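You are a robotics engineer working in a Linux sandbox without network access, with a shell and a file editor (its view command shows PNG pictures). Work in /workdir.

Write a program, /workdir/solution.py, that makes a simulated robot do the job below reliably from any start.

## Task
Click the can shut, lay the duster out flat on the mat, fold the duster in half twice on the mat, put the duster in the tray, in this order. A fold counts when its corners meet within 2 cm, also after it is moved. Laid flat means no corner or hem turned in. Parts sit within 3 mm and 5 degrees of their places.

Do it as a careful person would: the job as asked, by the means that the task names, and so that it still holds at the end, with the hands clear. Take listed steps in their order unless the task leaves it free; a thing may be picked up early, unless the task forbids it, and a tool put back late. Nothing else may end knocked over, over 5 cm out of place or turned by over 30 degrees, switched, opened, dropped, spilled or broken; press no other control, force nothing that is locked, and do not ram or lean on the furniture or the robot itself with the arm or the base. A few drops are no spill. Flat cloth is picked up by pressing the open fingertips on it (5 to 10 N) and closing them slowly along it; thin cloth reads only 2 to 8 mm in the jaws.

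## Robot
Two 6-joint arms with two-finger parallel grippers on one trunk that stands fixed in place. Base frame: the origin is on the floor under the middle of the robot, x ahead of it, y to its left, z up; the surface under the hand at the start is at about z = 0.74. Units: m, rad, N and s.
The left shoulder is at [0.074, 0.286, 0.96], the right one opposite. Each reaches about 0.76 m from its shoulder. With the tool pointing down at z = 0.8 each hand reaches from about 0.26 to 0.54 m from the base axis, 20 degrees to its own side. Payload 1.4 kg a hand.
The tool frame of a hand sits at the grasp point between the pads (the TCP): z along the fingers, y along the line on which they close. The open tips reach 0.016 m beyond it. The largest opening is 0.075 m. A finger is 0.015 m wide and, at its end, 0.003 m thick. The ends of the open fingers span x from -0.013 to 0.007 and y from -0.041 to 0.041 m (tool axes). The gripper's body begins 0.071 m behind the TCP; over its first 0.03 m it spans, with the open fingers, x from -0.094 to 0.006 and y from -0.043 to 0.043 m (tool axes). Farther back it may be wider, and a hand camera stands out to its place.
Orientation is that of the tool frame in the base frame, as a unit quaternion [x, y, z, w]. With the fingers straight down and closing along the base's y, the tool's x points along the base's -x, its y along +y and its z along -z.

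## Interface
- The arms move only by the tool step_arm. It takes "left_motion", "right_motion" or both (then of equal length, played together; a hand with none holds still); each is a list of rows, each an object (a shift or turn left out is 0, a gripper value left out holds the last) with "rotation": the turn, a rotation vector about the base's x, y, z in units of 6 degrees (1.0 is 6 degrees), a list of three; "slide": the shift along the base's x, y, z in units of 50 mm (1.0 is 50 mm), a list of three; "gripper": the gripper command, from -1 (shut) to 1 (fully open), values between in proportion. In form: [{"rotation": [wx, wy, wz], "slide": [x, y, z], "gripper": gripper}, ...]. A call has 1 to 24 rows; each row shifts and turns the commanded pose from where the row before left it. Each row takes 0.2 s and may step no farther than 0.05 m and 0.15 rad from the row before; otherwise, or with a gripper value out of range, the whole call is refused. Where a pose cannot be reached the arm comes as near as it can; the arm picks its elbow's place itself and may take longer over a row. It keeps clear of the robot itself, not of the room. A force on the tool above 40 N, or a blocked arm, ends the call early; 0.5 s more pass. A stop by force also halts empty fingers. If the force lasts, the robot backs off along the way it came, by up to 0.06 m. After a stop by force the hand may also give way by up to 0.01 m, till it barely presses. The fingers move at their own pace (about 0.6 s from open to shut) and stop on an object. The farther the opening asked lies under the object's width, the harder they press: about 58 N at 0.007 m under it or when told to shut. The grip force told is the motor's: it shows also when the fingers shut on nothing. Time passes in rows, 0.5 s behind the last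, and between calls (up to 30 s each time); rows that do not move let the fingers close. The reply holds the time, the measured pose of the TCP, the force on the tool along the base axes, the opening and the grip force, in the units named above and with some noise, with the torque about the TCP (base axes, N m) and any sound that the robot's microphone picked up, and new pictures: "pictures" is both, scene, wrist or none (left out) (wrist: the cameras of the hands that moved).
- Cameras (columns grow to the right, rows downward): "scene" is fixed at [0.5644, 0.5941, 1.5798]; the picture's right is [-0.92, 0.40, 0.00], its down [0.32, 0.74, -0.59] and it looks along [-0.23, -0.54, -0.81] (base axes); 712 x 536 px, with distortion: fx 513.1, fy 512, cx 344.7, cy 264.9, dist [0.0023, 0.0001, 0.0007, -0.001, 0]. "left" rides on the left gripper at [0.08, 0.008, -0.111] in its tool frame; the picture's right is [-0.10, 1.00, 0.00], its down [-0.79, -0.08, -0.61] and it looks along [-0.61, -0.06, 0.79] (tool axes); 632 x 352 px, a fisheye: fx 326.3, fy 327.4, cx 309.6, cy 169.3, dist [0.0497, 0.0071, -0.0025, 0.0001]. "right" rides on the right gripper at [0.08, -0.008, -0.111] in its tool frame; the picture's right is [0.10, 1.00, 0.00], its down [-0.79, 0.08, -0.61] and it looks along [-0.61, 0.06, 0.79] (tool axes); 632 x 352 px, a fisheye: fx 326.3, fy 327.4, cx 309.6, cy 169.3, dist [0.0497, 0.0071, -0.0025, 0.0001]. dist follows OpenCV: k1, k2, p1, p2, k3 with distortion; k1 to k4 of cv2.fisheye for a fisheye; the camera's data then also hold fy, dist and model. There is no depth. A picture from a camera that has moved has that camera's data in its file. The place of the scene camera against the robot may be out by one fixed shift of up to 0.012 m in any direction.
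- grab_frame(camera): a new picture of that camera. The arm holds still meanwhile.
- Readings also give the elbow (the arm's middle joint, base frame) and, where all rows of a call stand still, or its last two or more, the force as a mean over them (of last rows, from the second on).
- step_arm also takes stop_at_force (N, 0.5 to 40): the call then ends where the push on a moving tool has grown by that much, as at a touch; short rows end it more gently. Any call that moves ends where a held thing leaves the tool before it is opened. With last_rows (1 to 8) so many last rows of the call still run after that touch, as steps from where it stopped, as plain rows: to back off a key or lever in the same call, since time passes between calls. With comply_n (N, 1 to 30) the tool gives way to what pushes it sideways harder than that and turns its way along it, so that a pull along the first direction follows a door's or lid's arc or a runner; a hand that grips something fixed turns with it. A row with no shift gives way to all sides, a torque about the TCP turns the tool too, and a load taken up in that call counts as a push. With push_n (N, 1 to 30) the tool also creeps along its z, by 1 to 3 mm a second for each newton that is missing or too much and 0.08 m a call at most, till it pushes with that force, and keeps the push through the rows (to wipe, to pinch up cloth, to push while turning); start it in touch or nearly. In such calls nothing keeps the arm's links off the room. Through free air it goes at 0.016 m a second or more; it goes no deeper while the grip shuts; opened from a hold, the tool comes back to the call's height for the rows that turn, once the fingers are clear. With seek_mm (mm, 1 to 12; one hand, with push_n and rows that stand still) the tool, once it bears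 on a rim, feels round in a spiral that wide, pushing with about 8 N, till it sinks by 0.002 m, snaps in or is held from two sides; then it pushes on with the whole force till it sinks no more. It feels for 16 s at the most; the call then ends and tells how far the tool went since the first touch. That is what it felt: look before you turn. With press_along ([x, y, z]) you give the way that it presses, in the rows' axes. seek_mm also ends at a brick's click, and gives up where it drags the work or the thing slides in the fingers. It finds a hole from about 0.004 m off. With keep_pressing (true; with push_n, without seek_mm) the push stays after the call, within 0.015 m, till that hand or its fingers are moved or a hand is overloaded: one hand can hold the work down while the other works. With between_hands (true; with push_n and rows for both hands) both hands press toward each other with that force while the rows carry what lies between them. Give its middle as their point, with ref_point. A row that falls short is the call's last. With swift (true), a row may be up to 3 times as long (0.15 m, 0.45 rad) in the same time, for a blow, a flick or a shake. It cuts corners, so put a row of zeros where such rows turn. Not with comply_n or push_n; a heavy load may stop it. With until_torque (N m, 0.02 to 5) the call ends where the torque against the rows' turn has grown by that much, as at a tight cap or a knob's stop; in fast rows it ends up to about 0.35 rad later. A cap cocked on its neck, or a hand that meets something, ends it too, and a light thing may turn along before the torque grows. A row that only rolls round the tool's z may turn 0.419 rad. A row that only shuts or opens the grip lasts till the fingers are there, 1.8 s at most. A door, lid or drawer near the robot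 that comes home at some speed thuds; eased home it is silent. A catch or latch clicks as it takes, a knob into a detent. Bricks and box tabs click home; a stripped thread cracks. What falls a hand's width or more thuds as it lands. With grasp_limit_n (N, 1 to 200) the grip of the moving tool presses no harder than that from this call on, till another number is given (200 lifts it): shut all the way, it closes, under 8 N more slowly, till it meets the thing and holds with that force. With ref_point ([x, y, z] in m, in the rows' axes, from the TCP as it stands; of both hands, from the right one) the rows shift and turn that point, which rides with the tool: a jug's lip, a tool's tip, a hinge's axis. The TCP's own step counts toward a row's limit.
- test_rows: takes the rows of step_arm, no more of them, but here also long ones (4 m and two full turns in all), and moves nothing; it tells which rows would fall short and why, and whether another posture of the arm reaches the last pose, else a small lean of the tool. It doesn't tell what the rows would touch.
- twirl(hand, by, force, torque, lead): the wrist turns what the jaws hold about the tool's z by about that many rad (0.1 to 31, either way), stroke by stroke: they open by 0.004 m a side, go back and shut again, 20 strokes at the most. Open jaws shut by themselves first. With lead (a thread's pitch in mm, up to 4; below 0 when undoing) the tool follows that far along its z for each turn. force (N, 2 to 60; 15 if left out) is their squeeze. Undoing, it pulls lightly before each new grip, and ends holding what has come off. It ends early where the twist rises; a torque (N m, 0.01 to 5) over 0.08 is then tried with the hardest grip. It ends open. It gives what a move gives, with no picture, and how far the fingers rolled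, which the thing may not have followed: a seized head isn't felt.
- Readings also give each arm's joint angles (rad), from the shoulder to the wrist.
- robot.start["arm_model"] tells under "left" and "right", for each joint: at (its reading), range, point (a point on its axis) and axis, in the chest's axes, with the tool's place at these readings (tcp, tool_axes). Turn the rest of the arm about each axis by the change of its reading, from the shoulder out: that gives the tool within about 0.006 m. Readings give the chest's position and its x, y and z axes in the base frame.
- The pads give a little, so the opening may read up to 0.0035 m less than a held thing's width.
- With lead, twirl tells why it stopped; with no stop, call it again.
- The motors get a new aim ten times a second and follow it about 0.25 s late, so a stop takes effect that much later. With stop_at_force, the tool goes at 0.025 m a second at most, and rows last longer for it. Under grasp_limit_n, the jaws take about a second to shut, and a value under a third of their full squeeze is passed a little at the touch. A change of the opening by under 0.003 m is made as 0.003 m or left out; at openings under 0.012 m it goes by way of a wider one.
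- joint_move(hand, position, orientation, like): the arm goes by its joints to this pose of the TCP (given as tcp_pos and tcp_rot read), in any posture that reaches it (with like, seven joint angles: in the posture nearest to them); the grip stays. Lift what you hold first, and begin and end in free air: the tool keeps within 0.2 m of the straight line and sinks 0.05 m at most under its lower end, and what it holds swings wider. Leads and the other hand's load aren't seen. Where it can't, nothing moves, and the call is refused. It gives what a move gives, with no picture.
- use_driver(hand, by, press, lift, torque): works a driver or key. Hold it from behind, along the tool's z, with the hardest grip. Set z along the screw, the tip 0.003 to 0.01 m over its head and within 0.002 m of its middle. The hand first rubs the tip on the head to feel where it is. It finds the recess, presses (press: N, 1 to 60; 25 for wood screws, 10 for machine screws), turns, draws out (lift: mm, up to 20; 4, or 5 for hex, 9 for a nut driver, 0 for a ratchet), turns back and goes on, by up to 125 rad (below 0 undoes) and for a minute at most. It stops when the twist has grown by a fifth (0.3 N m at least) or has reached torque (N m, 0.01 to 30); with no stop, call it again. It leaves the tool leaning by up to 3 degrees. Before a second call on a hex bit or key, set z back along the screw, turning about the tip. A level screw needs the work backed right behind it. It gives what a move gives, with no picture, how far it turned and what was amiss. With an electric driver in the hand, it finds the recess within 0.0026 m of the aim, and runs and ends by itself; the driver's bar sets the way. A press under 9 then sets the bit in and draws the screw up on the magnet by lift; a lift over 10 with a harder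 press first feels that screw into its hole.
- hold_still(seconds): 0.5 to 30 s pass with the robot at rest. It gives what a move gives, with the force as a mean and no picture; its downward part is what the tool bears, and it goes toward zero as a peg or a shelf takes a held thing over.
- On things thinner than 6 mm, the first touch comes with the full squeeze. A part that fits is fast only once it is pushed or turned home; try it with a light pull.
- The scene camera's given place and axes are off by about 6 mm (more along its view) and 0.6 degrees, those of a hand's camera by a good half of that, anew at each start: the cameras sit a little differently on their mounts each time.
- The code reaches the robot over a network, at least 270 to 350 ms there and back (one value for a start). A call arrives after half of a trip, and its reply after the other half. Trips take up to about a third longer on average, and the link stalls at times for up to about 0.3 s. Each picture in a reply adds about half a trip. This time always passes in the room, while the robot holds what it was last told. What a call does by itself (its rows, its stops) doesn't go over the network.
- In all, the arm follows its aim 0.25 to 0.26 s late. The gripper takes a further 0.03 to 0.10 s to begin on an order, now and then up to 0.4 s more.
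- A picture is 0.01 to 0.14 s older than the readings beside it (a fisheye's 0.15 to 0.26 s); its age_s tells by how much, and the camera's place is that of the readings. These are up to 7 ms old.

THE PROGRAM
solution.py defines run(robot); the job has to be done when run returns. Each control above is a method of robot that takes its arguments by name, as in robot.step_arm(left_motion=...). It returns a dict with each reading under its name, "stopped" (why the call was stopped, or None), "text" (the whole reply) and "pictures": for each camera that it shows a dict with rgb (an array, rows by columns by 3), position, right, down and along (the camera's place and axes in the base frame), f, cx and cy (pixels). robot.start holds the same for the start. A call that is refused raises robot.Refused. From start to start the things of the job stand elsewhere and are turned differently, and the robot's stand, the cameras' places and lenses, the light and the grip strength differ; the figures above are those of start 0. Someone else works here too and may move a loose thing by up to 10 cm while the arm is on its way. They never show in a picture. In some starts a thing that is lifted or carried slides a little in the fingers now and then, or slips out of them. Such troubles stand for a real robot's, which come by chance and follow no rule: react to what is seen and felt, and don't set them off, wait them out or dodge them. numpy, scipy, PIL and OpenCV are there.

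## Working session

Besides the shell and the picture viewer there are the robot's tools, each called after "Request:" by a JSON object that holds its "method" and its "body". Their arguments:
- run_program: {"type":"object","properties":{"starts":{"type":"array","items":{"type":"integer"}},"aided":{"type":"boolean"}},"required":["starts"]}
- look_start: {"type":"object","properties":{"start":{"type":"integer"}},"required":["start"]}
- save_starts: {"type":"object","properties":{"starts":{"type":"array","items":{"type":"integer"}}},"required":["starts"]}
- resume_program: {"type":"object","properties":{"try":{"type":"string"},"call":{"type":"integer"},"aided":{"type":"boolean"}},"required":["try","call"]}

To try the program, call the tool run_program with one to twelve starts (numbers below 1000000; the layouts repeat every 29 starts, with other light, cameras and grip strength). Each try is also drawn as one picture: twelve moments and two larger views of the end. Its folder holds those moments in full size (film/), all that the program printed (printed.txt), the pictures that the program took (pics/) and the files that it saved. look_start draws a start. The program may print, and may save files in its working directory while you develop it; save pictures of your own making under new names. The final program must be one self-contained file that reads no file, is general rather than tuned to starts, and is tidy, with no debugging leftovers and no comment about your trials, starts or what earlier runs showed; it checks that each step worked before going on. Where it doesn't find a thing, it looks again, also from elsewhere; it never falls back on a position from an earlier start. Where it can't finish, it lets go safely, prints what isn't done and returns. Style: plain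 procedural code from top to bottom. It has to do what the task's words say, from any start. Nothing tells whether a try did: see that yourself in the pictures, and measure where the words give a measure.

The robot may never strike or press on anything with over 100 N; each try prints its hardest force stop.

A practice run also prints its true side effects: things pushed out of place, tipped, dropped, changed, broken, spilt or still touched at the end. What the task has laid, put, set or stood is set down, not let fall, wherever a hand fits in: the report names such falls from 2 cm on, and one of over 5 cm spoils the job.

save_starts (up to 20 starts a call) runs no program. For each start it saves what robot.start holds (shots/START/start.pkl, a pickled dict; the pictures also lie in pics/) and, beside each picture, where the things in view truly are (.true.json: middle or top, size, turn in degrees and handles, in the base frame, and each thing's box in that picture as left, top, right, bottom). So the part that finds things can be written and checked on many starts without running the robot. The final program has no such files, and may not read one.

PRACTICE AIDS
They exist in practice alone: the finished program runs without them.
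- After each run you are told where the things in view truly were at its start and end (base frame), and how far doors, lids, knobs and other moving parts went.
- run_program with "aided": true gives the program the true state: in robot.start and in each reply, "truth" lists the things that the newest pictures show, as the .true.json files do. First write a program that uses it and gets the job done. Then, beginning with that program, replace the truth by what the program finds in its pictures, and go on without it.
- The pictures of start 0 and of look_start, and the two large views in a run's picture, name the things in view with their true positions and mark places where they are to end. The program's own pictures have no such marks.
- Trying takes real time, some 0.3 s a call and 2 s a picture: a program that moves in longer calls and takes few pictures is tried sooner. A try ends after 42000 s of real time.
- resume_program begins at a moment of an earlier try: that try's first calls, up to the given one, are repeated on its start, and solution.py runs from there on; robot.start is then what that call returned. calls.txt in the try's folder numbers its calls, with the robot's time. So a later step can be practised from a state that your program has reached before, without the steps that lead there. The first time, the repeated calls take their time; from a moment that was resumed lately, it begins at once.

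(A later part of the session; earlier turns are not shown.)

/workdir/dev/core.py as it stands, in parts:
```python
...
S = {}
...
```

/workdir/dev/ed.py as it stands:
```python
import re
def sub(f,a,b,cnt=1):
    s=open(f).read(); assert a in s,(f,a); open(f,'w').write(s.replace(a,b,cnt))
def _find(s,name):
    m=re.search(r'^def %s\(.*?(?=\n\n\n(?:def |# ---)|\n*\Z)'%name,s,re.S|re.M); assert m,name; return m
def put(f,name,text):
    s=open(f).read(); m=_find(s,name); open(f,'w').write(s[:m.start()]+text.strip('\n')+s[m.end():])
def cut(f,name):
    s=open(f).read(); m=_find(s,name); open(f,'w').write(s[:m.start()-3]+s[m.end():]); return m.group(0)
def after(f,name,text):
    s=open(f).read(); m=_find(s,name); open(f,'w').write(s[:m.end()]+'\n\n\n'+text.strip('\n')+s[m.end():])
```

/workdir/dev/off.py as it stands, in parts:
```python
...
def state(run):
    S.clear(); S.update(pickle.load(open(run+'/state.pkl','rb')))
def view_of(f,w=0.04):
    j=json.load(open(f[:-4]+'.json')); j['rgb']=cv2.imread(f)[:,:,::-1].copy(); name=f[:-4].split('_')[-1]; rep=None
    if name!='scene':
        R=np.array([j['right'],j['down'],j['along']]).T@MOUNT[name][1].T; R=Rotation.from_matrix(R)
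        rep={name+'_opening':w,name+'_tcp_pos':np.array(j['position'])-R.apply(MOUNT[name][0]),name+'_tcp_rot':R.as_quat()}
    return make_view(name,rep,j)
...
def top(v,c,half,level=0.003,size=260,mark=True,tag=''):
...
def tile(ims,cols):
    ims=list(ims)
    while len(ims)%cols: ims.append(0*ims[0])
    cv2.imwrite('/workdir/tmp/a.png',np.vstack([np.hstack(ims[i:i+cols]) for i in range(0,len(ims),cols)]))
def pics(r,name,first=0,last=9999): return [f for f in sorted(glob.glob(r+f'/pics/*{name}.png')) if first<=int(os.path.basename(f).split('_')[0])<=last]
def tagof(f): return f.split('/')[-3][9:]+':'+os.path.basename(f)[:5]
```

Request:
{"method": "run_program", "body": {"starts": [0,1,3,5,8,9,11,14,16,17,21,28], "aided": true}}

```text
start 0: the program ran to its end; ended at 686 s after 308 calls; force stops 0; side effects: none; picture: runs/070_start0/film.png
truly, at the start (base frame, m): wax can middle [0.321, -0.156, 0.759], turned -100.0 degrees; wax can lid middle [0.328, -0.326, 0.746], turned 99.0 degrees; duster middle [0.478, -0.141, 0.76], its own corners [[0.409, -0.117, 0.741], [0.409, -0.22, 0.752], [0.515, -0.112, 0.741], [0.473, -0.033, 0.742]], 24% lying open; mat top [0.41, 0.055, 0.74], turned -90.0 degrees; tray top [0.426, 0.296, 0.744], turned -91.0 degrees; crayon middle [0.321, -0.411, 0.748], turned -20.0 degrees; tray middle [0.426, 0.296, 0.755], turned -91.0 degrees
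truly, at the end (base frame, m): wax can middle [0.322, -0.156, 0.759], turned -100.0 degrees; wax can lid middle [0.322, -0.156, 0.777], turned 124.0 degrees; duster middle [0.373, 0.054, 0.746], its own corners [[0.354, -0.092, 0.752], [0.379, -0.088, 0.742], [0.328, 0.183, 0.741], [0.293, 0.186, 0.755]], 43% lying open; mat top [0.41, 0.055, 0.74], turned -90.0 degrees; tray top [0.426, 0.377, 0.744], turned -90.0 degrees; crayon middle [0.321, -0.411, 0.748], turned -20.0 degrees; tray middle [0.426, 0.377, 0.755], turned -90.0 degrees; blue shorts middle [0.425, -0.675, 0.766], its own corners (two of the hem, then the upper outer ends) [[0.453, -0.598, 0.741], [0.461, -0.775, 0.741], [0.42, -0.664, 0.761], [0.45, -0.655, 0.768]], the middle of its top edge [0.465, -0.604, 0.765], 21% lying open

start 1: the program ran to its end; ended at 452 s after 214 calls; force stops 0; side effects: none; picture: runs/070_start1/film.png
truly, at the start (base frame, m): wax can middle [0.304, -0.135, 0.759], turned 50.0 degrees; wax can lid middle [0.271, -0.26, 0.746], turned -110.0 degrees; duster middle [0.491, -0.223, 0.758], its own corners [[0.411, -0.182, 0.741], [0.413, -0.289, 0.749], [0.54, -0.182, 0.742], [0.506, -0.112, 0.741]], 25% lying open; mat top [0.41, 0.055, 0.74], turned -90.0 degrees; tray top [0.461, 0.342, 0.744], turned -100.0 degrees; crayon middle [0.321, -0.411, 0.748], turned -20.0 degrees; tray middle [0.461, 0.342, 0.755], turned -100.0 degrees
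truly, at the end (base frame, m): wax can middle [0.304, -0.135, 0.759], turned 50.0 degrees; wax can lid middle [0.304, -0.135, 0.777], turned -86.0 degrees; duster middle [0.475, 0.384, 0.754], its own corners [[0.405, 0.432, 0.751], [0.45, 0.46, 0.745], [0.425, 0.466, 0.745], [0.414, 0.437, 0.745]], 25% lying open; mat top [0.41, 0.055, 0.74], turned -90.0 degrees; tray top [0.469, 0.372, 0.744], turned -93.0 degrees; crayon middle [0.321, -0.411, 0.748], turned -20.0 degrees; tray middle [0.469, 0.372, 0.755], turned -93.0 degrees; blue shorts middle [0.425, -0.675, 0.766], its own corners (two of the hem, then the upper outer ends) [[0.453, -0.598, 0.741], [0.461, -0.775, 0.741], [0.42, -0.664, 0.761], [0.45, -0.655, 0.768]], the middle of its top edge [0.465, -0.604, 0.765], 21% lying open

start 3: the program ran to its end; ended at 662 s after 306 calls; force stops 0; side effects: none; picture: runs/070_start3/film.png
truly, at the start (base frame, m): wax can middle [0.362, -0.187, 0.759], turned 17.0 degrees; wax can lid middle [0.356, -0.28, 0.746], turned -136.0 degrees; duster middle [0.559, -0.236, 0.758], its own corners [[0.5, -0.213, 0.741], [0.478, -0.297, 0.766], [0.6, -0.203, 0.744], [0.575, -0.129, 0.743]], 25% lying open; mat top [0.46, 0.005, 0.74], turned -90.0 degrees; tray top [0.404, 0.27, 0.744], turned -84.0 degrees; crayon middle [0.371, -0.461, 0.748], turned -20.0 degrees; tray middle [0.404, 0.27, 0.755], turned -84.0 degrees
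truly, at the end (base frame, m): wax can middle [0.362, -0.187, 0.759], turned 17.0 degrees; wax can lid middle [0.362, -0.187, 0.777], turned -121.0 degrees; duster middle [0.429, 0.249, 0.755], its own corners [[0.35, 0.378, 0.745], [0.344, 0.368, 0.75], [0.365, 0.124, 0.741], [0.374, 0.157, 0.743]], 41% lying open; mat top [0.46, 0.005, 0.74], turned -90.0 degrees; tray top [0.412, 0.319, 0.744], turned -90.0 degrees; crayon middle [0.371, -0.461, 0.748], turned -20.0 degrees; tray middle [0.412, 0.319, 0.755], turned -90.0 degrees

start 5: the program ran to its end; ended at 1359 s after 622 calls; force stops 0; side effects: none; picture: runs/070_start5/film.png
truly, at the start (base frame, m): wax can middle [0.385, -0.018, 0.759], turned 49.0 degrees; wax can lid middle [0.328, -0.136, 0.746], turned 102.0 degrees; duster middle [0.566, -0.032, 0.761], its own corners [[0.52, 0.029, 0.741], [0.477, -0.042, 0.762], [0.624, -0.02, 0.742], [0.635, 0.037, 0.754]], 22% lying open; mat top [0.46, 0.205, 0.74], turned -90.0 degrees; tray top [0.529, 0.399, 0.744], turned -69.0 degrees; crayon middle [0.371, -0.261, 0.748], turned -20.0 degrees; tray middle [0.529, 0.399, 0.755], turned -69.0 degrees
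truly, at the end (base frame, m): wax can middle [0.385, -0.019, 0.759], turned 49.0 degrees; wax can lid middle [0.385, -0.019, 0.777], turned 121.0 degrees; duster middle [0.41, 0.217, 0.748], its own corners [[0.492, 0.377, 0.749], [0.292, 0.354, 0.741], [0.306, 0.082, 0.741], [0.547, 0.102, 0.748]], 72% lying open; mat top [0.46, 0.205, 0.74], turned -90.0 degrees; tray top [0.502, 0.521, 0.744], turned -91.0 degrees; crayon middle [0.371, -0.261, 0.748], turned -20.0 degrees; blue shorts middle [0.475, -0.525, 0.766], its own corners (two of the hem, then the upper outer ends) [[0.503, -0.448, 0.741], [0.511, -0.625, 0.741], [0.47, -0.514, 0.761], [0.5, -0.505, 0.768]], the middle of its top edge [0.515, -0.454, 0.765], 21% lying open; tray middle [0.502, 0.521, 0.755], turned -91.0 degrees

start 8: the program ran to its end; ended at 837 s after 372 calls; force stops 0; side effects: none; picture: runs/070_start8/film.png
truly, at the start (base frame, m): wax can middle [0.249, -0.092, 0.759], turned 94.0 degrees; wax can lid middle [0.342, -0.175, 0.746], turned -155.0 degrees; duster middle [0.476, -0.07, 0.758], its own corners [[0.427, -0.064, 0.741], [0.396, -0.138, 0.756], [0.512, -0.035, 0.741], [0.474, 0.038, 0.743]], 24% lying open; mat top [0.41, 0.155, 0.74], turned -90.0 degrees; tray top [0.421, 0.405, 0.744], turned -70.0 degrees; crayon middle [0.321, -0.311, 0.748], turned -20.0 degrees; tray middle [0.421, 0.405, 0.755], turned -70.0 degrees
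truly, at the end (base frame, m): wax can middle [0.247, -0.091, 0.759], turned 93.0 degrees; wax can lid middle [0.247, -0.091, 0.777], turned -143.0 degrees; duster middle [0.386, 0.145, 0.746], its own corners [[0.251, 0.014, 0.741], [0.449, 0.066, 0.741], [0.528, 0.279, 0.759], [0.253, 0.288, 0.741]], 76% lying open; mat top [0.41, 0.155, 0.74], turned -90.0 degrees; tray top [0.423, 0.476, 0.744], turned -89.0 degrees; crayon middle [0.321, -0.311, 0.748], turned -20.0 degrees; tray middle [0.423, 0.476, 0.755], turned -89.0 degrees; blue shorts middle [0.425, -0.575, 0.766], its own corners (two of the hem, then the upper outer ends) [[0.453, -0.498, 0.741], [0.461, -0.675, 0.741], [0.42, -0.564, 0.761], [0.45, -0.555, 0.768]], the middle of its top edge [0.465, -0.504, 0.765], 21% lying open

start 9: the program ran to its end; ended at 466 s after 199 calls; force stops 0; side effects: none; picture: runs/070_start9/film.png
truly, at the start (base frame, m): wax can middle [0.284, -0.077, 0.759], turned -150.0 degrees; wax can lid middle [0.306, -0.19, 0.746], turned 112.0 degrees; duster middle [0.526, -0.128, 0.76], its own corners [[0.459, -0.054, 0.741], [0.436, -0.139, 0.758], [0.61, -0.126, 0.741], [0.548, -0.051, 0.741]], 24% lying open; mat top [0.41, 0.155, 0.74], turned -90.0 degrees; tray top [0.449, 0.41, 0.744], turned -73.0 degrees; crayon middle [0.321, -0.311, 0.748], turned -20.0 degrees; tray middle [0.449, 0.41, 0.755], turned -73.0 degrees
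truly, at the end (base frame, m): wax can middle [0.285, -0.077, 0.759], turned -150.0 degrees; wax can lid middle [0.285, -0.077, 0.777], turned 137.0 degrees; duster middle [0.403, 0.166, 0.743], its own corners [[0.347, 0.309, 0.756], [0.321, 0.029, 0.743], [0.318, 0.023, 0.741], [0.35, 0.319, 0.741]], 50% lying open; mat top [0.41, 0.155, 0.74], turned -90.0 degrees; tray top [0.448, 0.471, 0.744], turned -89.0 degrees; crayon middle [0.321, -0.311, 0.748], turned -20.0 degrees; tray middle [0.448, 0.471, 0.755], turned -89.0 degrees; blue shorts middle [0.425, -0.575, 0.766], its own corners (two of the hem, then the upper outer ends) [[0.453, -0.498, 0.741], [0.461, -0.675, 0.741], [0.42, -0.564, 0.761], [0.45, -0.555, 0.768]], the middle of its top edge [0.465, -0.504, 0.765], 21% lying open

start 11: the program ran to its end; ended at 972 s after 417 calls; force stops 0; side effects: none; picture: runs/070_start11/film.png
truly, at the start (base frame, m): wax can middle [0.387, -0.15, 0.759], turned 86.0 degrees; wax can lid middle [0.495, -0.271, 0.746], turned -38.0 degrees; duster middle [0.513, -0.088, 0.757], its own corners [[0.421, -0.098, 0.741], [0.456, -0.155, 0.756], [0.541, -0.003, 0.741], [0.478, -0.008, 0.741]], 22% lying open; mat top [0.46, 0.105, 0.74], turned -90.0 degrees; tray top [0.502, 0.306, 0.744], turned -107.0 degrees; crayon middle [0.371, -0.361, 0.748], turned -20.0 degrees; blue shorts middle [0.475, -0.625, 0.766], its own corners (two of the hem, then the upper outer ends) [[0.503, -0.548, 0.741], [0.511, -0.725, 0.741], [0.47, -0.614, 0.761], [0.5, -0.605, 0.768]], the middle of its top edge [0.515, -0.554, 0.765], 21% lying open; tray middle [0.502, 0.306, 0.755], turned -107.0 degrees
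truly, at the end (base frame, m): wax can middle [0.387, -0.149, 0.759], turned 86.0 degrees; wax can lid middle [0.387, -0.149, 0.777], turned -5.0 degrees; duster middle [0.429, 0.147, 0.745], its own corners [[0.304, -0.015, 0.748], [0.269, 0.254, 0.746], [0.499, 0.304, 0.741], [0.575, 0.047, 0.741]], 87% lying open; mat top [0.46, 0.105, 0.74], turned -90.0 degrees; tray top [0.513, 0.42, 0.744], turned -92.0 degrees; crayon middle [0.371, -0.361, 0.748], turned -20.0 degrees; tray middle [0.513, 0.42, 0.755], turned -92.0 degrees; blue shorts middle [0.475, -0.625, 0.766], its own corners (two of the hem, then the upper outer ends) [[0.503, -0.548, 0.741], [0.511, -0.725, 0.741], [0.47, -0.614, 0.761], [0.5, -0.605, 0.768]], the middle of its top edge [0.515, -0.554, 0.765], 21% lying open

start 14: the program ran to its end; ended at 1509 s after 673 calls; force stops 0; side effects: none; picture: runs/070_start14/film.png
truly, at the start (base frame, m): wax can middle [0.288, -0.114, 0.759], turned -30.0 degrees; wax can lid middle [0.381, -0.11, 0.746], turned -24.0 degrees; duster middle [0.557, -0.148, 0.761], its own corners [[0.466, -0.124, 0.741], [0.483, -0.217, 0.752], [0.633, -0.094, 0.741], [0.585, -0.048, 0.758]], 22% lying open; mat top [0.46, 0.105, 0.74], turned -90.0 degrees; tray top [0.396, 0.301, 0.744], turned -91.0 degrees; crayon middle [0.371, -0.361, 0.748], turned -20.0 degrees; tray middle [0.396, 0.301, 0.755], turned -91.0 degrees
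truly, at the end (base frame, m): wax can middle [0.288, -0.114, 0.759], turned -30.0 degrees; wax can lid middle [0.288, -0.114, 0.777], turned -43.0 degrees; duster middle [0.394, 0.096, 0.747], its own corners [[0.29, 0.251, 0.741], [0.295, 0.018, 0.741], [0.424, 0.005, 0.743], [0.511, 0.205, 0.745]], 59% lying open; mat top [0.46, 0.105, 0.74], turned -90.0 degrees; tray top [0.409, 0.428, 0.744], turned -91.0 degrees; crayon middle [0.371, -0.361, 0.748], turned -20.0 degrees; tray middle [0.409, 0.428, 0.755], turned -91.0 degrees; blue shorts middle [0.475, -0.625, 0.766], its own corners (two of the hem, then the upper outer ends) [[0.503, -0.548, 0.741], [0.511, -0.725, 0.741], [0.47, -0.614, 0.761], [0.5, -0.605, 0.768]], the middle of its top edge [0.515, -0.554, 0.765], 21% lying open

start 16: the program ran to its end; ended at 629 s after 290 calls; force stops 0; side effects: none; picture: runs/070_start16/film.png
truly, at the start (base frame, m): wax can middle [0.38, -0.133, 0.759], turned 4.0 degrees; wax can lid middle [0.343, -0.285, 0.746], turned 61.0 degrees; duster middle [0.525, -0.232, 0.756], its own corners [[0.46, -0.195, 0.741], [0.428, -0.286, 0.751], [0.578, -0.216, 0.741], [0.534, -0.131, 0.741]], 29% lying open; mat top [0.46, 0.055, 0.74], turned -90.0 degrees; tray top [0.555, 0.282, 0.744], turned -115.0 degrees; crayon middle [0.371, -0.411, 0.748], turned -20.0 degrees; tray middle [0.555, 0.282, 0.755], turned -115.0 degrees
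truly, at the end (base frame, m): wax can middle [0.38, -0.133, 0.759], turned 4.0 degrees; wax can lid middle [0.38, -0.133, 0.777], turned 19.0 degrees; duster middle [0.539, 0.354, 0.756], its own corners [[0.462, 0.409, 0.745], [0.456, 0.421, 0.748], [0.455, 0.418, 0.748], [0.494, 0.349, 0.745]], 27% lying open; mat top [0.46, 0.055, 0.74], turned -90.0 degrees; tray top [0.515, 0.375, 0.744], turned -94.0 degrees; crayon middle [0.371, -0.411, 0.748], turned -20.0 degrees; tray middle [0.515, 0.375, 0.755], turned -94.0 degrees; blue shorts middle [0.475, -0.675, 0.766], its own corners (two of the hem, then the upper outer ends) [[0.503, -0.598, 0.741], [0.511, -0.775, 0.741], [0.47, -0.664, 0.761], [0.5, -0.655, 0.768]], the middle of its top edge [0.515, -0.604, 0.765], 21% lying open

start 17: the program ran to its end; ended at 1116 s after 515 calls; force stops 0; side effects: none; picture: runs/070_start17/film.png
truly, at the start (base frame, m): wax can middle [0.312, -0.273, 0.759], turned 80.0 degrees; wax can lid middle [0.384, -0.114, 0.746], turned -31.0 degrees; duster middle [0.521, -0.217, 0.758], its own corners [[0.472, -0.187, 0.741], [0.432, -0.268, 0.751], [0.586, -0.185, 0.741], [0.559, -0.109, 0.742]], 24% lying open; mat top [0.46, 0.105, 0.74], turned -90.0 degrees; tray top [0.554, 0.325, 0.744], turned -73.0 degrees; crayon middle [0.371, -0.361, 0.748], turned -20.0 degrees; tray middle [0.554, 0.325, 0.755], turned -73.0 degrees
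truly, at the end (base frame, m): wax can middle [0.313, -0.274, 0.759], turned 80.0 degrees; wax can lid middle [0.313, -0.274, 0.777], turned -55.0 degrees; duster middle [0.406, 0.143, 0.745], its own corners [[0.456, 0.287, 0.741], [0.282, 0.224, 0.757], [0.296, -0.014, 0.741], [0.552, 0.02, 0.744]], 80% lying open; mat top [0.46, 0.105, 0.74], turned -90.0 degrees; tray top [0.504, 0.416, 0.744], turned -91.0 degrees; crayon middle [0.371, -0.361, 0.748], turned -20.0 degrees; tray middle [0.504, 0.416, 0.755], turned -91.0 degrees; blue shorts middle [0.475, -0.625, 0.766], its own corners (two of the hem, then the upper outer ends) [[0.503, -0.548, 0.741], [0.511, -0.725, 0.741], [0.47, -0.614, 0.761], [0.5, -0.605, 0.768]], the middle of its top edge [0.515, -0.554, 0.765], 21% lying open

start 21: the program ran to its end; ended at 1300 s after 562 calls; force stops 0; side effects: none; picture: runs/070_start21/film.png
truly, at the start (base frame, m): wax can middle [0.376, -0.226, 0.759], turned 168.0 degrees; wax can lid middle [0.322, -0.085, 0.746], turned -122.0 degrees; duster middle [0.544, -0.151, 0.762], its own corners [[0.505, -0.119, 0.741], [0.457, -0.181, 0.756], [0.578, -0.111, 0.757], [0.607, -0.052, 0.745]], 21% lying open; mat top [0.41, 0.155, 0.74], turned -90.0 degrees; tray top [0.441, 0.404, 0.744], turned -129.0 degrees; crayon middle [0.321, -0.311, 0.748], turned -20.0 degrees; blue shorts middle [0.425, -0.575, 0.766], its own corners (two of the hem, then the upper outer ends) [[0.453, -0.498, 0.741], [0.461, -0.675, 0.741], [0.42, -0.564, 0.761], [0.45, -0.555, 0.768]], the middle of its top edge [0.465, -0.504, 0.765], 21% lying open; tray middle [0.441, 0.404, 0.755], turned -129.0 degrees
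truly, at the end (base frame, m): wax can middle [0.376, -0.227, 0.759], turned 168.0 degrees; wax can lid middle [0.376, -0.227, 0.777], turned -151.0 degrees; duster middle [0.346, 0.198, 0.746], its own corners [[0.279, 0.009, 0.742], [0.508, 0.12, 0.753], [0.401, 0.352, 0.741], [0.293, 0.273, 0.741]], 68% lying open; mat top [0.41, 0.155, 0.74], turned -90.0 degrees; tray top [0.454, 0.476, 0.744], turned -93.0 degrees; crayon middle [0.321, -0.311, 0.748], turned -20.0 degrees; blue shorts middle [0.425, -0.575, 0.766], its own corners (two of the hem, then the upper outer ends) [[0.453, -0.498, 0.741], [0.461, -0.675, 0.741], [0.42, -0.564, 0.761], [0.45, -0.555, 0.768]], the middle of its top edge [0.465, -0.504, 0.765], 21% lying open; tray middle [0.454, 0.476, 0.755], turned -93.0 degrees

start 28: the program ran to its end; ended at 457 s after 219 calls; force stops 0; side effects: none; picture: runs/070_start28/film.png
truly, at the start (base frame, m): wax can middle [0.283, -0.196, 0.759], turned -30.0 degrees; wax can lid middle [0.217, -0.286, 0.746], turned 5.0 degrees; duster middle [0.441, -0.258, 0.759], its own corners [[0.388, -0.242, 0.741], [0.371, -0.327, 0.752], [0.492, -0.225, 0.742], [0.449, -0.146, 0.744]], 24% lying open; mat top [0.36, 0.005, 0.74], turned -90.0 degrees; tray top [0.429, 0.245, 0.744], turned -64.0 degrees; crayon middle [0.271, -0.461, 0.748], turned -20.0 degrees; tray middle [0.429, 0.245, 0.755], turned -64.0 degrees
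truly, at the end (base frame, m): wax can middle [0.282, -0.197, 0.759], turned -30.0 degrees; wax can lid middle [0.282, -0.197, 0.777], turned 56.0 degrees; duster middle [0.434, 0.32, 0.749], its own corners [[0.357, 0.378, 0.746], [0.357, 0.384, 0.747], [0.359, 0.377, 0.749], [0.356, 0.376, 0.745]], 26% lying open; mat top [0.36, 0.005, 0.74], turned -90.0 degrees; tray top [0.432, 0.32, 0.744], turned -89.0 degrees; crayon middle [0.271, -0.461, 0.748], turned -20.0 degrees; tray middle [0.432, 0.32, 0.755], turned -89.0 degrees; blue shorts middle [0.375, -0.725, 0.766], its own corners (two of the hem, then the upper outer ends) [[0.403, -0.648, 0.741], [0.411, -0.825, 0.741], [0.37, -0.714, 0.761], [0.4, -0.705, 0.768]], the middle of its top edge [0.415, -0.654, 0.765], 21% lying open
```

```bash
cd /workdir/runs; for s in 5 8 11 14 17 21; do echo "--- $s"; grep -v -E "^can |seek|press|pinch|crept" 070_start$s/notes.txt | sed -e 's/array//g; s/ top [0-9.]*//; s/, / /g' | awk '/^flat\?/{printf "\n%s", $0; next} {printf " |%s", $0}' | cut -c1-520; echo; done
```

```text
--- 5
 |== can True t=77 |== tray t=108
flat? 0.234 [0.104 0.181 0.107 0.146] [(180 20) (180 20) (70 8) (58 0)] 0.121 | truly t=111 open 0.22 [9 15 6 12 11 18] | hang open 0.11 [22 11 16 19 33 6] | tail (([0.397 0.162]) 180 (0 0) 0.198) | hang open 0.09 [23 11 15 21 34 9] | regrip (([0.347 0.146]) 180 (0 0)) | hang open 0.10 [19 23 24 12 35 10] | tail (([0.438 0.202]) 180 (0 0) 0.241) | hang open 0.10 [16 23 25 12 36 5] | regrip (([0.346 0.178]) 127 (0.04 0.06)) | hang open 0.12 [17 16 12 25 30 8] | tail (([0.372 0.185]) 101 (0.08 0.08) 0.219) | hang ope
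flat? 0.311 [0.117 0.262 0.105 0.166] [(180 20) (113 1) (98 2) (105 4)] -0.035 | truly t=385 open 0.29 [12 14 7 19 23 13] | hang open 0.09 [16 23 25 11 36 8] | tail (([0.417 0.212]) 103 (0.025 0.06) 0.247) | hang open 0.09 [15 23 26 11 36 7] | regrip (([0.383 0.142]) 98 (0.04 0.025)) | hang open 0.12 [24 14 16 23 34 3] | tail (([0.425 0.205]) 180 (0 0) 0.241) | hang open 0.10 [25 19 14 25 37 6] | regrip (([0.284 0.175]) 42 (0.04 0.025)) | hang open 0.12 [16 19 24 12 34 5] | tail (([0.479 0.187]) 74 (0.04 0.06) 0.24
flat? 0.749 [0.248 0.237 0.268 0.279] [(39 0) (180 20) (83 3) (81 2)] -0.003 | truly t=701 open 0.78 [29 25 24 26 36 36] | hang3 far 0.30 open 0.14 [25 25 22 26 35 34]
flat? 0.693 [0.239 0.205 0.27  0.257] [(180 20) (92 2) (89 2) (76 1)] -0.015 | truly t=771 open 0.71 [27 24 20 26 34 34] | hang open 0.14 [27 20 18 24 36 4] | regrip (([0.283 0.091]) 48 (0.04 0.04)) | hang open 0.10 [11 20 18 20 32 10] | tail (([0.388 0.272]) 180 (0 0) 0.307) | next (([0.418 0.235]) 90 (0.16 0.0) 0.221) | wedge open 0.36 [20 23 19 18 36 9] | hang3 far 0.31 open 0.13 [26 24 18 27 33 33]
flat? 0.690 [0.259 0.213 0.261 0.262] [(180 20) (94 2) (82 3) (67 3)] 0.002 | truly t=1007 open 0.70 [27 26 21 26 36 34] | hang3 far 0.31 open 0.10 [26 25 19 26 33 35]
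flat? 0.700 [0.268 0.195 0.27  0.262] [(180 20) (92 5) (94 1) (58 0)] -0.002 | truly t=1073 open 0.71 [27 26 20 26 36 33] | hang open 0.17 [20 22 21 24 3 35] | tail (([0.385 0.269]) 85 (0.08 0.12) 0.303) | next (([0.397 0.172]) 73 (0.16 0.025) 0.193) | wedge open 0.46 [23 29 20 22 6 34]
flat? 0.444 [0.283 0.212 0.346 0.007] [(122 0) (180 20) (76 3) (180 20)] 0.008 | truly t=1213 open 0.48 [23 29 18 21 6 34] | hang open 0.13 [19 23 23 17 37 3] | tail (([0.491 0.24 ]) 59 (0.04 0.06) 0.303) | next (([0.453 0.275]) 180 (0 0) 0.232) | wedge open 0.31 [16 24 23 10 32 12] | hang3 far 0.32 open 0.16 [25 24 25 27 37 34] |== flat False t=1349

--- 8
 |== can True t=80 |== tray t=106
flat? 0.302 [0.227 0.125 0.161 0.102] [(57 0) (92 8) (102 3) (108 1)] 0.182 | truly t=109 open 0.24 [8 16 8 11 9 19] | hang open 0.18 [26 23 16 14 3 38] | tail (([0.361 0.292]) 85 (0.08 0.06) 0.325) | next (([0.355 0.209]) 92 (0.2 0.12) 0.257) | wedge open 0.50 [26 25 10 18 8 30] | hang3 far 0.39 open 0.15 [25 24 29 27 37 37]
flat? 0.814 [0.293 0.21  0.29  0.285] [(22 0) (88 3) (88 3) (89 5)] -0.023 | truly t=235 open 0.82 [28 22 29 28 37 38] | hang3 far 0.38 open 0.10 [27 21 27 26 36 36]
flat? 0.815 [0.288 0.206 0.316 0.278] [(61 2) (51 0) (86 4) (93 3)] 0.005 | truly t=305 open 0.83 [28 21 30 29 38 38] | hang3 far 0.38 open 0.11 [27 20 18 25 28 34]
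flat? 0.817 [0.294 0.213 0.269 0.279] [(43 0) (180 20) (90 3) (94 3)] -0.011 | truly t=374 open 0.80 [28 17 26 29 32 38] | hang open 0.13 [21 17 16 24 36 6] | regrip (([0.415 0.079]) 120 (0.025 0.08)) | hang open 0.12 [22 3 5 21 21 4] | tail (([0.375 0.133]) 67 (0.06 0.04) 0.176) | hang open 0.12 [22 3 6 22 23 4] | regrip (([0.523 0.165]) 112 (0.04 0.06))
flat? 0.226 [0.131 0.115 0.121 0.153] [(129 0) (149 0) (80 8) (180 20)] 0.109 | truly t=492 open 0.23 [13 15 14 7 11 7] | hang open 0.09 [16 22 22 13 34 9] | tail (([0.419 0.227]) 66 (0.025 0.06) 0.28) | hang open 0.09 [14 23 23 12 36 5] | regrip (([0.33  0.063]) 56 (0.12 0.12)) | hang open 0.14 [19 14 19 17 26 5] | tail (([0.439 0.224]) 116 (0.04 0.025) 0.287) | next (([0.369 0.161]) 97 (0.16 0.025) 0.213) | wedge open 0.41 [23 18 19 22 32 2] | hang3 far 0.38 open 0.10 [20 17 23 24 32 26]
flat? 0.790 [0.274 0.266 0.201 0.279] [(64 3) (180 20) (116 3) (60 0)] -0.027 | truly t=701 open 0.81 [23 20 28 28 39 29] | hang3 far 0.38 open 0.15 [16 21 27 25 31 30]
flat? 0.807 [0.284 0.238 0.245 0.29 ] [(35 0) (180 20) (109 3) (85 1)] -0.024 | truly t=771 open 0.81 [23 29 29 28 39 37] | hang3 far 0.38 open 0.11 [17 19 25 25 31 28] |== flat False t=828

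--- 11
 |== can True t=94 |== tray t=122
flat? 0.215 [0.145 0.168 0.141 0.075] [(91 4) (180 20) (98 3) (139 0)] 0.095 | truly t=125 open 0.22 [7 17 6 11 15 15] | hang open 0.15 [23 22 15 16 3 35] | tail (([0.41  0.227]) 78 (0.06 0.12) 0.296) | next (([0.353 0.089]) 89 (0.16 0.2) 0.228) | wedge open 0.56 [23 22 13 20 17 33] | hang3 far 0.39 open 0.10 [25 23 27 24 35 35]
flat? 0.819 [0.259 0.256 0.265 0.293] [(83 2) (180 20) (91 4) (28 0)] -0.008 | truly t=258 open 0.84 [27 24 28 29 37 39] | hang3 far 0.38 open 0.11 [25 23 25 23 33 35]
flat? 0.826 [0.266 0.276 0.24  0.284] [(60 4) (132 0) (91 3) (56 0)] -0.019 | truly t=320 open 0.84 [27 23 28 29 35 39] | hang3 far 0.38 open 0.11 [26 22 28 22 35 35]
flat? 0.830 [0.267 0.254 0.289 0.279] [(83 2) (82 4) (92 3) (46 0)] -0.019 | truly t=388 open 0.86 [28 25 29 28 38 39] | hang open 0.18 [22 22 15 13 2 34] | tail (([0.431 0.252]) 88 (0.06 0.06) 0.324) | next (([0.42  0.173]) 52 (0.0 0.0) 0.24) | wedge open 0.36 [24 23 14 15 2 33] | hang3 far 0.39 open 0.14 [25 22 27 21 33 34]
flat? 0.669 [0.262 0.256 0.245 0.229] [(77 1) (73 6) (88 4) (46 0)] -0.011 | truly t=519 open 0.69 [27 25 25 23 34 36] | hang3 far 0.38 open 0.15 [26 20 27 22 35 32]
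flat? 0.778 [0.267 0.245 0.277 0.265] [(86 2) (83 3) (91 3) (42 0)] -0.019 | truly t=580 open 0.79 [28 24 28 27 38 37] | hang open 0.16 [20 18 14 11 3 30] | tail (([0.422 0.165]) 180 (0 0) 0.247) | hang open 0.18 [22 19 13 11 3 31] | regrip (([0.436 0.097]) 180 (0 0)) | hang open 0.11 [18 11 17 15 27 11] | tail (([0.428 0.156]) 180 (0 0) 0.234) | hang open 0.11 [19 10 16 15 27 11] | regrip (([0.335 0.004]) 50 (0.08 0.08)) | hang open 0.11 [9 18 13 12 23 12] | tail (([0.38  0.156]) 86 (0.025 0.04) 0.22) | hang open 
flat? 0.263 [0.135 0.139 0.109 0.206] [(98 2) (133 0) (140 0) (67 5)] -0.018 | truly t=838 open 0.26 [14 9 10 7 16 10] | hang open 0.11 [26 14 18 26 40 9] | tail (([0.428 0.237]) 64 (0.04 0.06) 0.304) | next (([0.325 0.082]) 101 (0.2 0.2) 0.247) | wedge open 0.69 [26 21 14 26 34 26] | hang3 far 0.38 open 0.15 [25 24 23 28 37 34] |== flat False t=963

--- 14
 |== can True t=71 |== tray t=99
flat? 0.240 [0.104 0.106 0.164 0.168] [(96 3) (96 9) (88 4) (13 0)] 0.173 | truly t=102 open 0.22 [10 19 7 14 17 20] | hang open 0.16 [26 24 16 13 5 37] | tail (([0.331 0.27 ]) 98 (0.12 0.025) 0.34) | next (([0.417 0.137]) 41 (0.025 0.0) 0.226) | wedge open 0.39 [22 24 19 21 3 33] | hang3 far 0.36 open 0.13 [24 24 21 18 30 30]
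flat? 0.634 [0.247 0.207 0.242 0.261] [(67 5) (120 0) (76 8) (41 0)] -0.003 | truly t=240 open 0.67 [24 22 18 22 30 30] | hang3 far 0.36 open 0.13 [26 26 21 19 32 32]
flat? 0.735 [0.266 0.28  0.217 0.266] [(78 2) (94 2) (104 5) (58 0)] -0.002 | truly t=308 open 0.78 [27 29 21 24 36 34] | hang open 0.18 [21 24 14 15 6 33] | tail (([0.491 0.239]) 65 (0.06 0.025) 0.325) | hang open 0.15 [22 24 14 14 5 36] | regrip (([0.359 0.033]) 89 (0.08 0.16)) | hang open 0.12 [9 17 14 14 26 7] | tail (([0.368 0.167]) 180 (0 0) 0.234) | hang open 0.12 [9 18 13 15 26 7] | regrip (([0.439 0.116]) 112 (0.12 0.08)) | hang open 0.09 [19 15 15 21 32 13] | tail (([0.401 0.237]) 77 (0.025 0.06) 0.306) |
flat? 0.286 [0.346 0.    0.363 0.028] [(55 0) (55 0) (50 0) (120 1)] 0.015 | truly t=579 open 0.31 [18 17 13 23 32 16] | hang open 0.08 [19 15 13 23 33 12] | tail (([0.397 0.22 ]) 84 (0.04 0.08) 0.29) | hang open 0.11 [20 17 11 23 34 9] | regrip (([0.344 0.079]) 180 (0 0)) | hang open 0.09 [15 17 22 10 30 6] | tail (([0.478 0.134]) 89 (0.025 0.025) 0.24) | hang open 0.09 [15 17 23 11 31 8] | regrip (([0.393 0.083]) 88 (0.08 0.06)) | hang open 0.10 [17 12 15 8 22 15] | tail (([0.36  0.191]) 93 (0.025 0.12) 0.26) | n
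flat? 0.340 [0.288 0.095 0.22  0.244] [(23 0) (119 1) (39 0) (70 7)] -0.002 | truly t=860 open 0.35 [26 23 16 10 22 17] | hang open 0.11 [19 10 18 8 24 12] | tail (([0.353 0.188]) 180 (0 0) 0.248) | hang open 0.12 [20 10 16 9 24 11] | regrip (([0.372 0.088]) 89 (0.04 0.08)) | hang open 0.11 [8 18 11 13 22 8] | tail (([0.451 0.157]) 74 (0.025 0.04) 0.243) | hang open 0.11 [10 17 9 14 22 8] | regrip (([0.466 0.095]) 180 (0 0)) | hang open 0.09 [8 16 2 24 23 18] | tail (([0.391 0.158]) 107 (0.025 0.06) 0.233) | hang o
flat? 0.299 [0.146 0.161 0.116 0.163] [(180 20) (101 1) (100 7) (180 20)] -0.025 | truly t=1118 open 0.30 [6 14 5 20 20 14] | hang open 0.10 [17 25 25 15 38 7] | tail (([0.494 0.267]) 116 (0.025 0.04) 0.359) | hang open 0.11 [15 26 26 17 38 2] | regrip (([0.307 0.008]) 83 (0.08 0.12)) | hang open 0.10 [19 5 15 9 22 11] | tail (([0.471 0.116]) 109 (0.04 0.04) 0.213) | hang open 0.12 [18 3 16 8 20 13] | regrip (([ 0.45  -0.001]) 180 (0 0)) | hang open 0.16 [19 25 10 18 8 33] | tail (([0.467 0.204]) 78 (0.08 0.06) 0.2
flat? 0.637 [0.258 0.175 0.275 0.261] [(54 0) (98 1) (87 2) (43 0)] 0.009 | truly t=1444 open 0.65 [21 19 28 26 34 31] | hang3 far 0.35 open 0.14 [23 21 24 21 31 31] |== flat False t=1501

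--- 17
 |== can True t=65 |== tray t=93
flat? 0.218 [0.094 0.173 0.152 0.141] [(67 6) (108 6) (77 6) (180 20)] 0.206 | truly t=95 open 0.24 [9 18 8 12 11 20] | hang open 0.15 [26 24 14 13 4 38] | tail (([0.375 0.218]) 146 (0.06 0.025) 0.286) | hang open 0.17 [27 25 15 16 5 38] | regrip (([0.284 0.063]) 104 (0.08 0.06)) | hang open 0.14 [13 13 20 18 4 29] | tail (([0.442 0.214]) 86 (0.04 0.12) 0.286) | hang open 0.15 [15 10 21 19 6 29] | regrip (([0.423 0.127]) 180 (0 0)) | hang open 0.13 [26 24 16 14 4 36] | tail (([0.433 0.161]) 101 (0.04 0.06) 0.237) |
flat? 0.268 [0.099 0.251 0.059 0.19 ] [(76 10) (107 3) (180 20) (180 20)] -0.033 | truly t=376 open 0.27 [12 14 8 9 2 18] | hang open 0.19 [8 13 4 7 6 13]
flat? 0.208 [0.139 0.124 0.093 0.133] [(67 12) (100 4) (180 20) (135 0)] -0.024 | truly t=424 open 0.19 [8 13 4 7 6 13] | hang open 0.19 [8 13 4 7 6 13]
flat? 0.205 [0.132 0.124 0.09  0.136] [(75 9) (100 4) (180 20) (136 0)] -0.027 | truly t=480 open 0.19 [8 13 4 7 6 13] | hang open 0.17 [11 13 25 24 5 32] | tail (([0.486 0.172]) 82 (0.12 0.12) 0.27) | hang open 0.15 [10 9 26 25 2 34] | regrip (([0.375 0.035]) 180 (0 0)) | hang open 0.10 [9 24 7 16 16 24] | tail (([0.38  0.113]) 62 (0.08 0.04) 0.186) | hang open 0.10 [9 24 6 16 16 24] | regrip (([0.44  0.023]) 49 (0.06 0.04)) | hang open 0.10 [15 24 24 17 38 6] | tail (([0.468 0.267]) 102 (0.12 0.04) 0.34) | next (
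flat? 0.948 [0.289 0.286 0.304 0.245] [(89 0) (94 6) (109 2) (91 4)] 0.026 | truly t=752 open 0.95 [23 26 29 27 36 38]
flat? 0.953 [0.288 0.287 0.303 0.249] [(87 1) (95 5) (108 2) (84 5)] 0.026 | truly t=778 open 0.96 [23 27 29 27 37 38] | hang3 far 0.35 open 0.12 [23 24 23 27 35 34]
flat? 0.806 [0.268 0.275 0.282 0.25 ] [(61 3) (102 4) (75 6) (80 4)] 0.001 | truly t=842 open 0.83 [24 25 28 28 37 37] | hang3 far 0.35 open 0.13 [24 24 19 27 33 33]
flat? 0.739 [0.269 0.246 0.281 0.219] [(32 0) (101 1) (90 4) (100 1)] -0.008 | truly t=905 open 0.76 [22 25 25 29 37 34] | hang open 0.11 [21 16 15 22 35 4] | regrip (([ 0.307 -0.01 ]) 180 (0 0)) | hang open 0.13 [20 22 21 18 35 3] | tail (([0.434 0.287]) 50 (0.16 0.2) 0.356) | next (([0.378 0.121]) 180 (0 0) 0.236) | wedge open 0.48 [25 23 23 20 34 5] | hang3 far 0.36 open 0.14 [23 23 21 28 35 33] |== flat False t=1107

--- 21
 |== can True t=84 |== tray t=111
flat? 0.210 [0.087 0.125 0.201 0.149] [(180 20) (86 6) (56 0) (84 6)] 0.225 | truly t=113 open 0.21 [8 14 7 12 8 20] | hang open 0.15 [25 23 13 11 2 36] | tail (([0.434 0.288]) 67 (0.04 0.04) 0.338) | next (([0.336 0.183]) 91 (0.16 0.2) 0.248) | wedge open 0.49 [26 23 18 24 6 34] | hang3 far 0.40 open 0.15 [26 23 26 23 34 36]
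flat? 0.847 [0.266 0.265 0.297 0.271] [(49 0) (88 4) (90 2) (91 2)] -0.020 | truly t=241 open 0.88 [26 27 30 28 41 37] | hang3 far 0.39 open 0.10 [26 23 29 24 38 35]
flat? 0.890 [0.277 0.266 0.299 0.291] [(72 2) (88 3) (90 3) (92 2)] 0.024 | truly t=306 open 0.92 [27 27 30 29 41 39]
flat? 0.919 [0.282 0.27  0.299 0.284] [(180 20) (88 3) (90 3) (95 2)] 0.024 | truly t=330 open 0.95 [27 28 30 29 41 39] | hang3 far 0.39 open 0.14 [25 20 29 23 36 32]
flat? 0.780 [0.284 0.237 0.299 0.235] [(73 5) (86 3) (94 3) (96 1)] -0.008 | truly t=398 open 0.80 [26 24 30 23 38 34] | hang open 0.31 [24 22 23 22 33 6] | tail (([0.317 0.216]) 82 (0.04 0.12) 0.263) | hang open 0.14 [17 20 22 15 34 3] | regrip (([0.354 0.16 ]) 180 (0 0)) | hang open 0.12 [8 17 4 23 25 17] | tail (([0.417 0.191]) 180 (0 0) 0.248) | hang open 0.11 [8 18 5 24 25 18] | regrip (([0.371 0.117]) 75 (0.06 0.06)) | hang open 0.16 [17 12 25 19 6 35] | tail (([0.436 0.282]) 91 (0.04 0.08) 0.338) | next (([0
flat? 0.760 [0.274 0.255 0.221 0.274] [(82 1) (120 0) (93 5) (68 1)] -0.024 | truly t=704 open 0.77 [19 28 28 20 28 36] | hang3 far 0.38 open 0.14 [22 23 26 19 30 32]
flat? 0.722 [0.275 0.244 0.23  0.279] [(80 3) (104 6) (75 10) (83 2)] -0.027 | truly t=778 open 0.73 [24 29 27 16 31 35] | hang open 0.16 [15 9 23 18 5 31] | tail (([0.414 0.238]) 180 (0 0) 0.288) | hang open 0.19 [18 10 23 18 9 32] | regrip (([0.407 0.153]) 142 (0.08 0.06)) | hang open 0.12 [22 7 17 3 17 22] | tail (([0.314 0.168]) 180 (0 0) 0.208) | hang open 0.11 [22 5 17 5 17 22] | regrip (([0.452 0.155]) 180 (0 0)) | hang open 0.10 [14 9 16 7 23 9] | tail (([0.386 0.229]) 60 (0.12 0.08) 0.272) | next (([0.409 
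flat? 0.462 [0.277 0.082 0.328 0.194] [(50 0) (180 20) (57 0) (82 3)] 0.023 | truly t=1086 open 0.49 [27 19 25 15 38 12] | hang open 0.12 [17 24 23 17 37 9] | regrip (([0.378 0.056]) 92 (0.04 0.06)) | hang open 0.10 [21 13 16 21 33 12] | tail (([0.363 0.253]) 89 (0.04 0.08) 0.287) | next (([0.319 0.171]) 180 (0 0) 0.251) | wedge open 0.71 [27 13 28 20 37 23] | hang3 far 0.39 open 0.15 [24 14 11 24 32 16] |== flat False t=1290
```

```bash
cd /workdir/dev; head -3 ../runs/070_start8/calls.txt | cut -c1-150; cat callat.sh; cat > flats.py <<'P'
exec(open('off.py').read())
import re
# flats.py cols run_start[:minarea] : overhead scene views at each flat?/strip?/square? check
def times(r):
    return [(int(m[1]),float(m[2])) for l in open(r+'/calls.txt') for m in [re.match(r'\s*(\d+)\D+?([\d.]+) ?s',l)] if m]
def scene_at(r,t):
    n=max(k for k,u in times(r) if u<=t+1.6)
    return pics(r,'scene',0,n)[-1]
if __name__=='__main__':
    cols=int(sys.argv[1]); ims=[]
    for a in sys.argv[2:]:
        a,*m=a.split(':'); r='/workdir/runs/%s_start%s'%tuple(a.split('_')); state(r)
        for t,o in re.findall(r'truly t=(\d+) open ([\d.]+)',open(r+'/notes.txt').read()):
            if float(o)>float(m[0] if m else 0.6):
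                f=scene_at(r,float(t)); ims.append(top(view_of(f),S['mat'][:2]+[-0.02,0],0.21,size=1260//cols,mark=False,tag=tagof(f)[:-2]+' '+o))
    tile(ims,cols)
P
python3 flats.py 5 070_8 070_11 070_21 070_17 070_5
```

```text
1 3.2 s step_arm
2 3.7 s grab_frame
3 6.8 s step_arm
#!/bin/bash
awk -v t=$2 '$2>=t-3 && $2<=t+3' /workdir/runs/$1/calls.txt | tr '\n' ';'; echo
```

View /workdir/tmp/a.png

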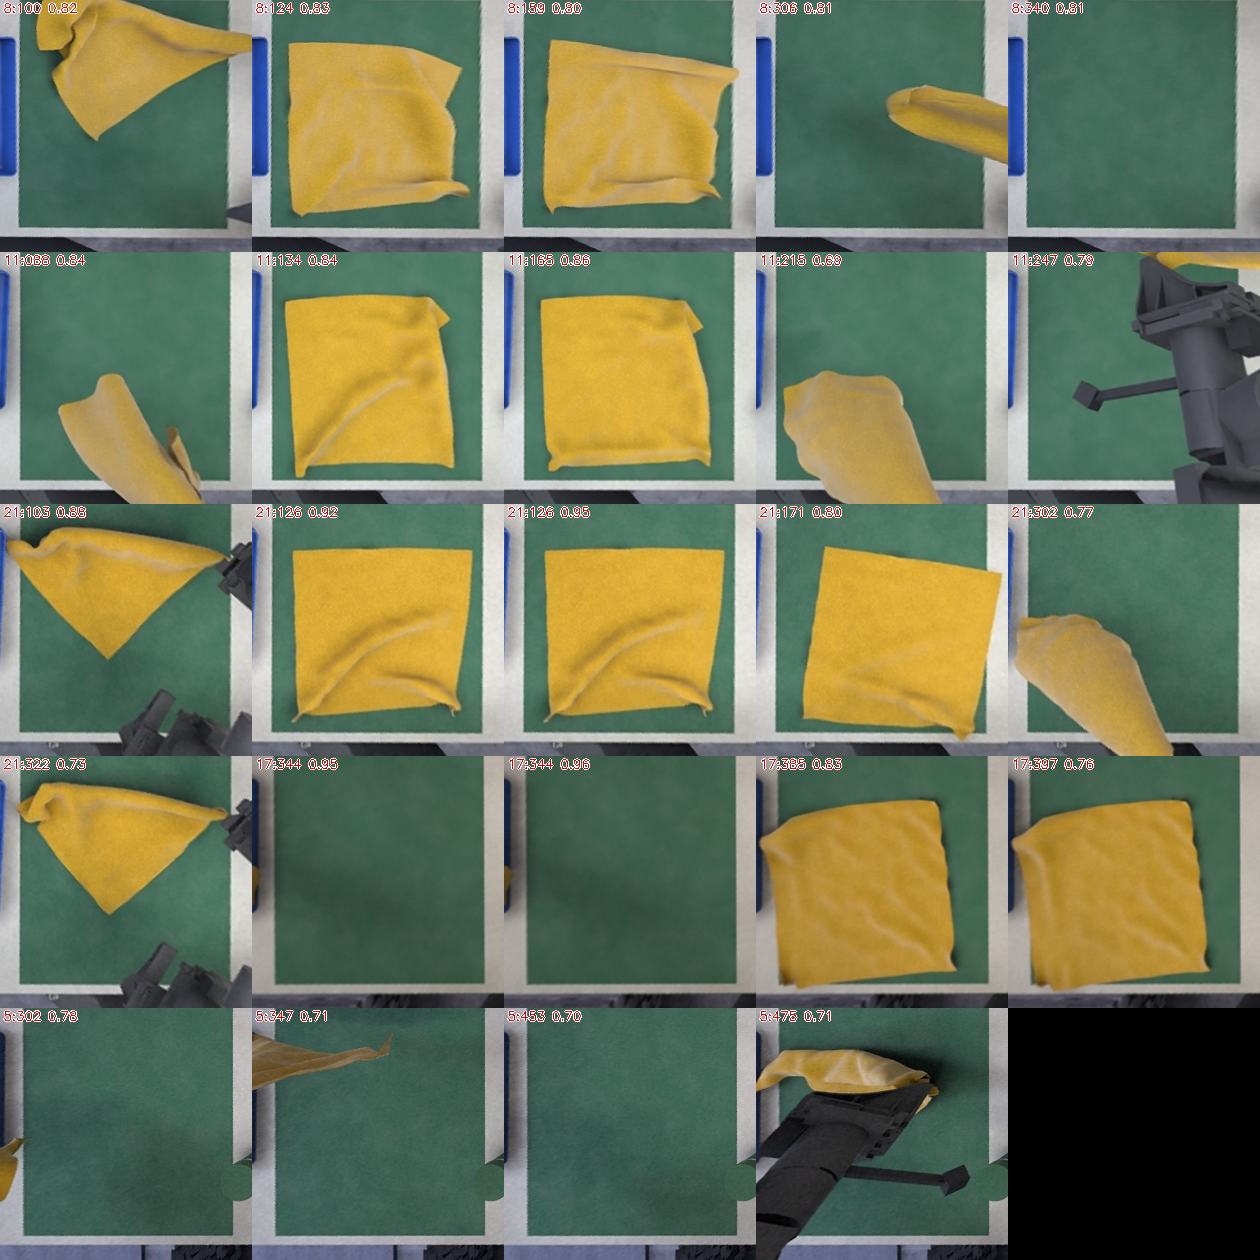

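```bash
cd /workdir/runs/070_start8; cat pics/124_scene.json | tr -d ' \n' | cut -c1-600; echo; ls pics/*scene.png | wc -l; grep -c grab_frame calls.txt; ls pics/*.png | tail -3; tail -3 calls.txt; awk '{print $4}' calls.txt | sort | uniq -c; head -16 calls.txt | tr '\n' ';'; ls pics/*.png | head -20 | tr '\n' ' '
```

```text
{"position":[0.5002,0.9476,1.3743],"right":[-0.979,0.2041,0.0],"down":[0.1205,0.578,-0.8071],"along":[-0.1647,-0.7901,-0.5904],"f":535.5,"cx":344.7,"cy":264.9,"fy":534.4,"dist":[0.0023,0.0001,0.0007,-0.001,0],"model":"radial","age_s":0.036}

39
38
pics/381_right.png
pics/391_left.png
pics/402_scene.png
370 831.2 s step_arm
371 833.1 s step_arm
372 836.8 s step_arm
     38 grab_frame
    334 step_arm
1 3.2 s step_arm;2 3.7 s grab_frame;3 6.8 s step_arm;4 9.7 s step_arm;5 13.4 s step_arm;6 16.5 s step_arm;7 20.8 s step_arm;8 21.1 s grab_frame;9 22.5 s grab_frame;10 26.6 s step_arm;11 30.1 s step_arm;12 32.1 s step_arm;13 33.4 s step_arm;14 35.1 s step_arm;15 37.1 s step_arm;16 39.6 s step_arm;pics/000_left.png pics/000_right.png pics/000_scene.png pics/002_scene.png pics/003_left.png pics/003_right.png pics/004_left.png pics/004_right.png pics/006_left.png pics/006_right.png pics/007_left.png pics/007_right.png pics/010_scene.png pics/011_scene.png pics/012_right.png pics/013_right.png pics/020_right.png pics/027_right.png pics/039_scene.png pics/053_scene.png 
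```

```bash
cd /workdir/dev; python3 - <<'P'
exec(open('ed.py').read())
sub('flats.py','''    n=max(k for k,u in times(r) if u<=t+1.6)
    return pics(r,'scene',0,n)[-1]''','''    g=[float(l.split()[1]) for l in open(r+'/calls.txt') if 'grab' in l]
    return pics(r,'scene',1)[max(k for k,u in enumerate(g) if u<=t+2.5)]''')
P
python3 flats.py 5 070_8 070_11 070_21 070_17 070_5
```

```text
(no output)
```

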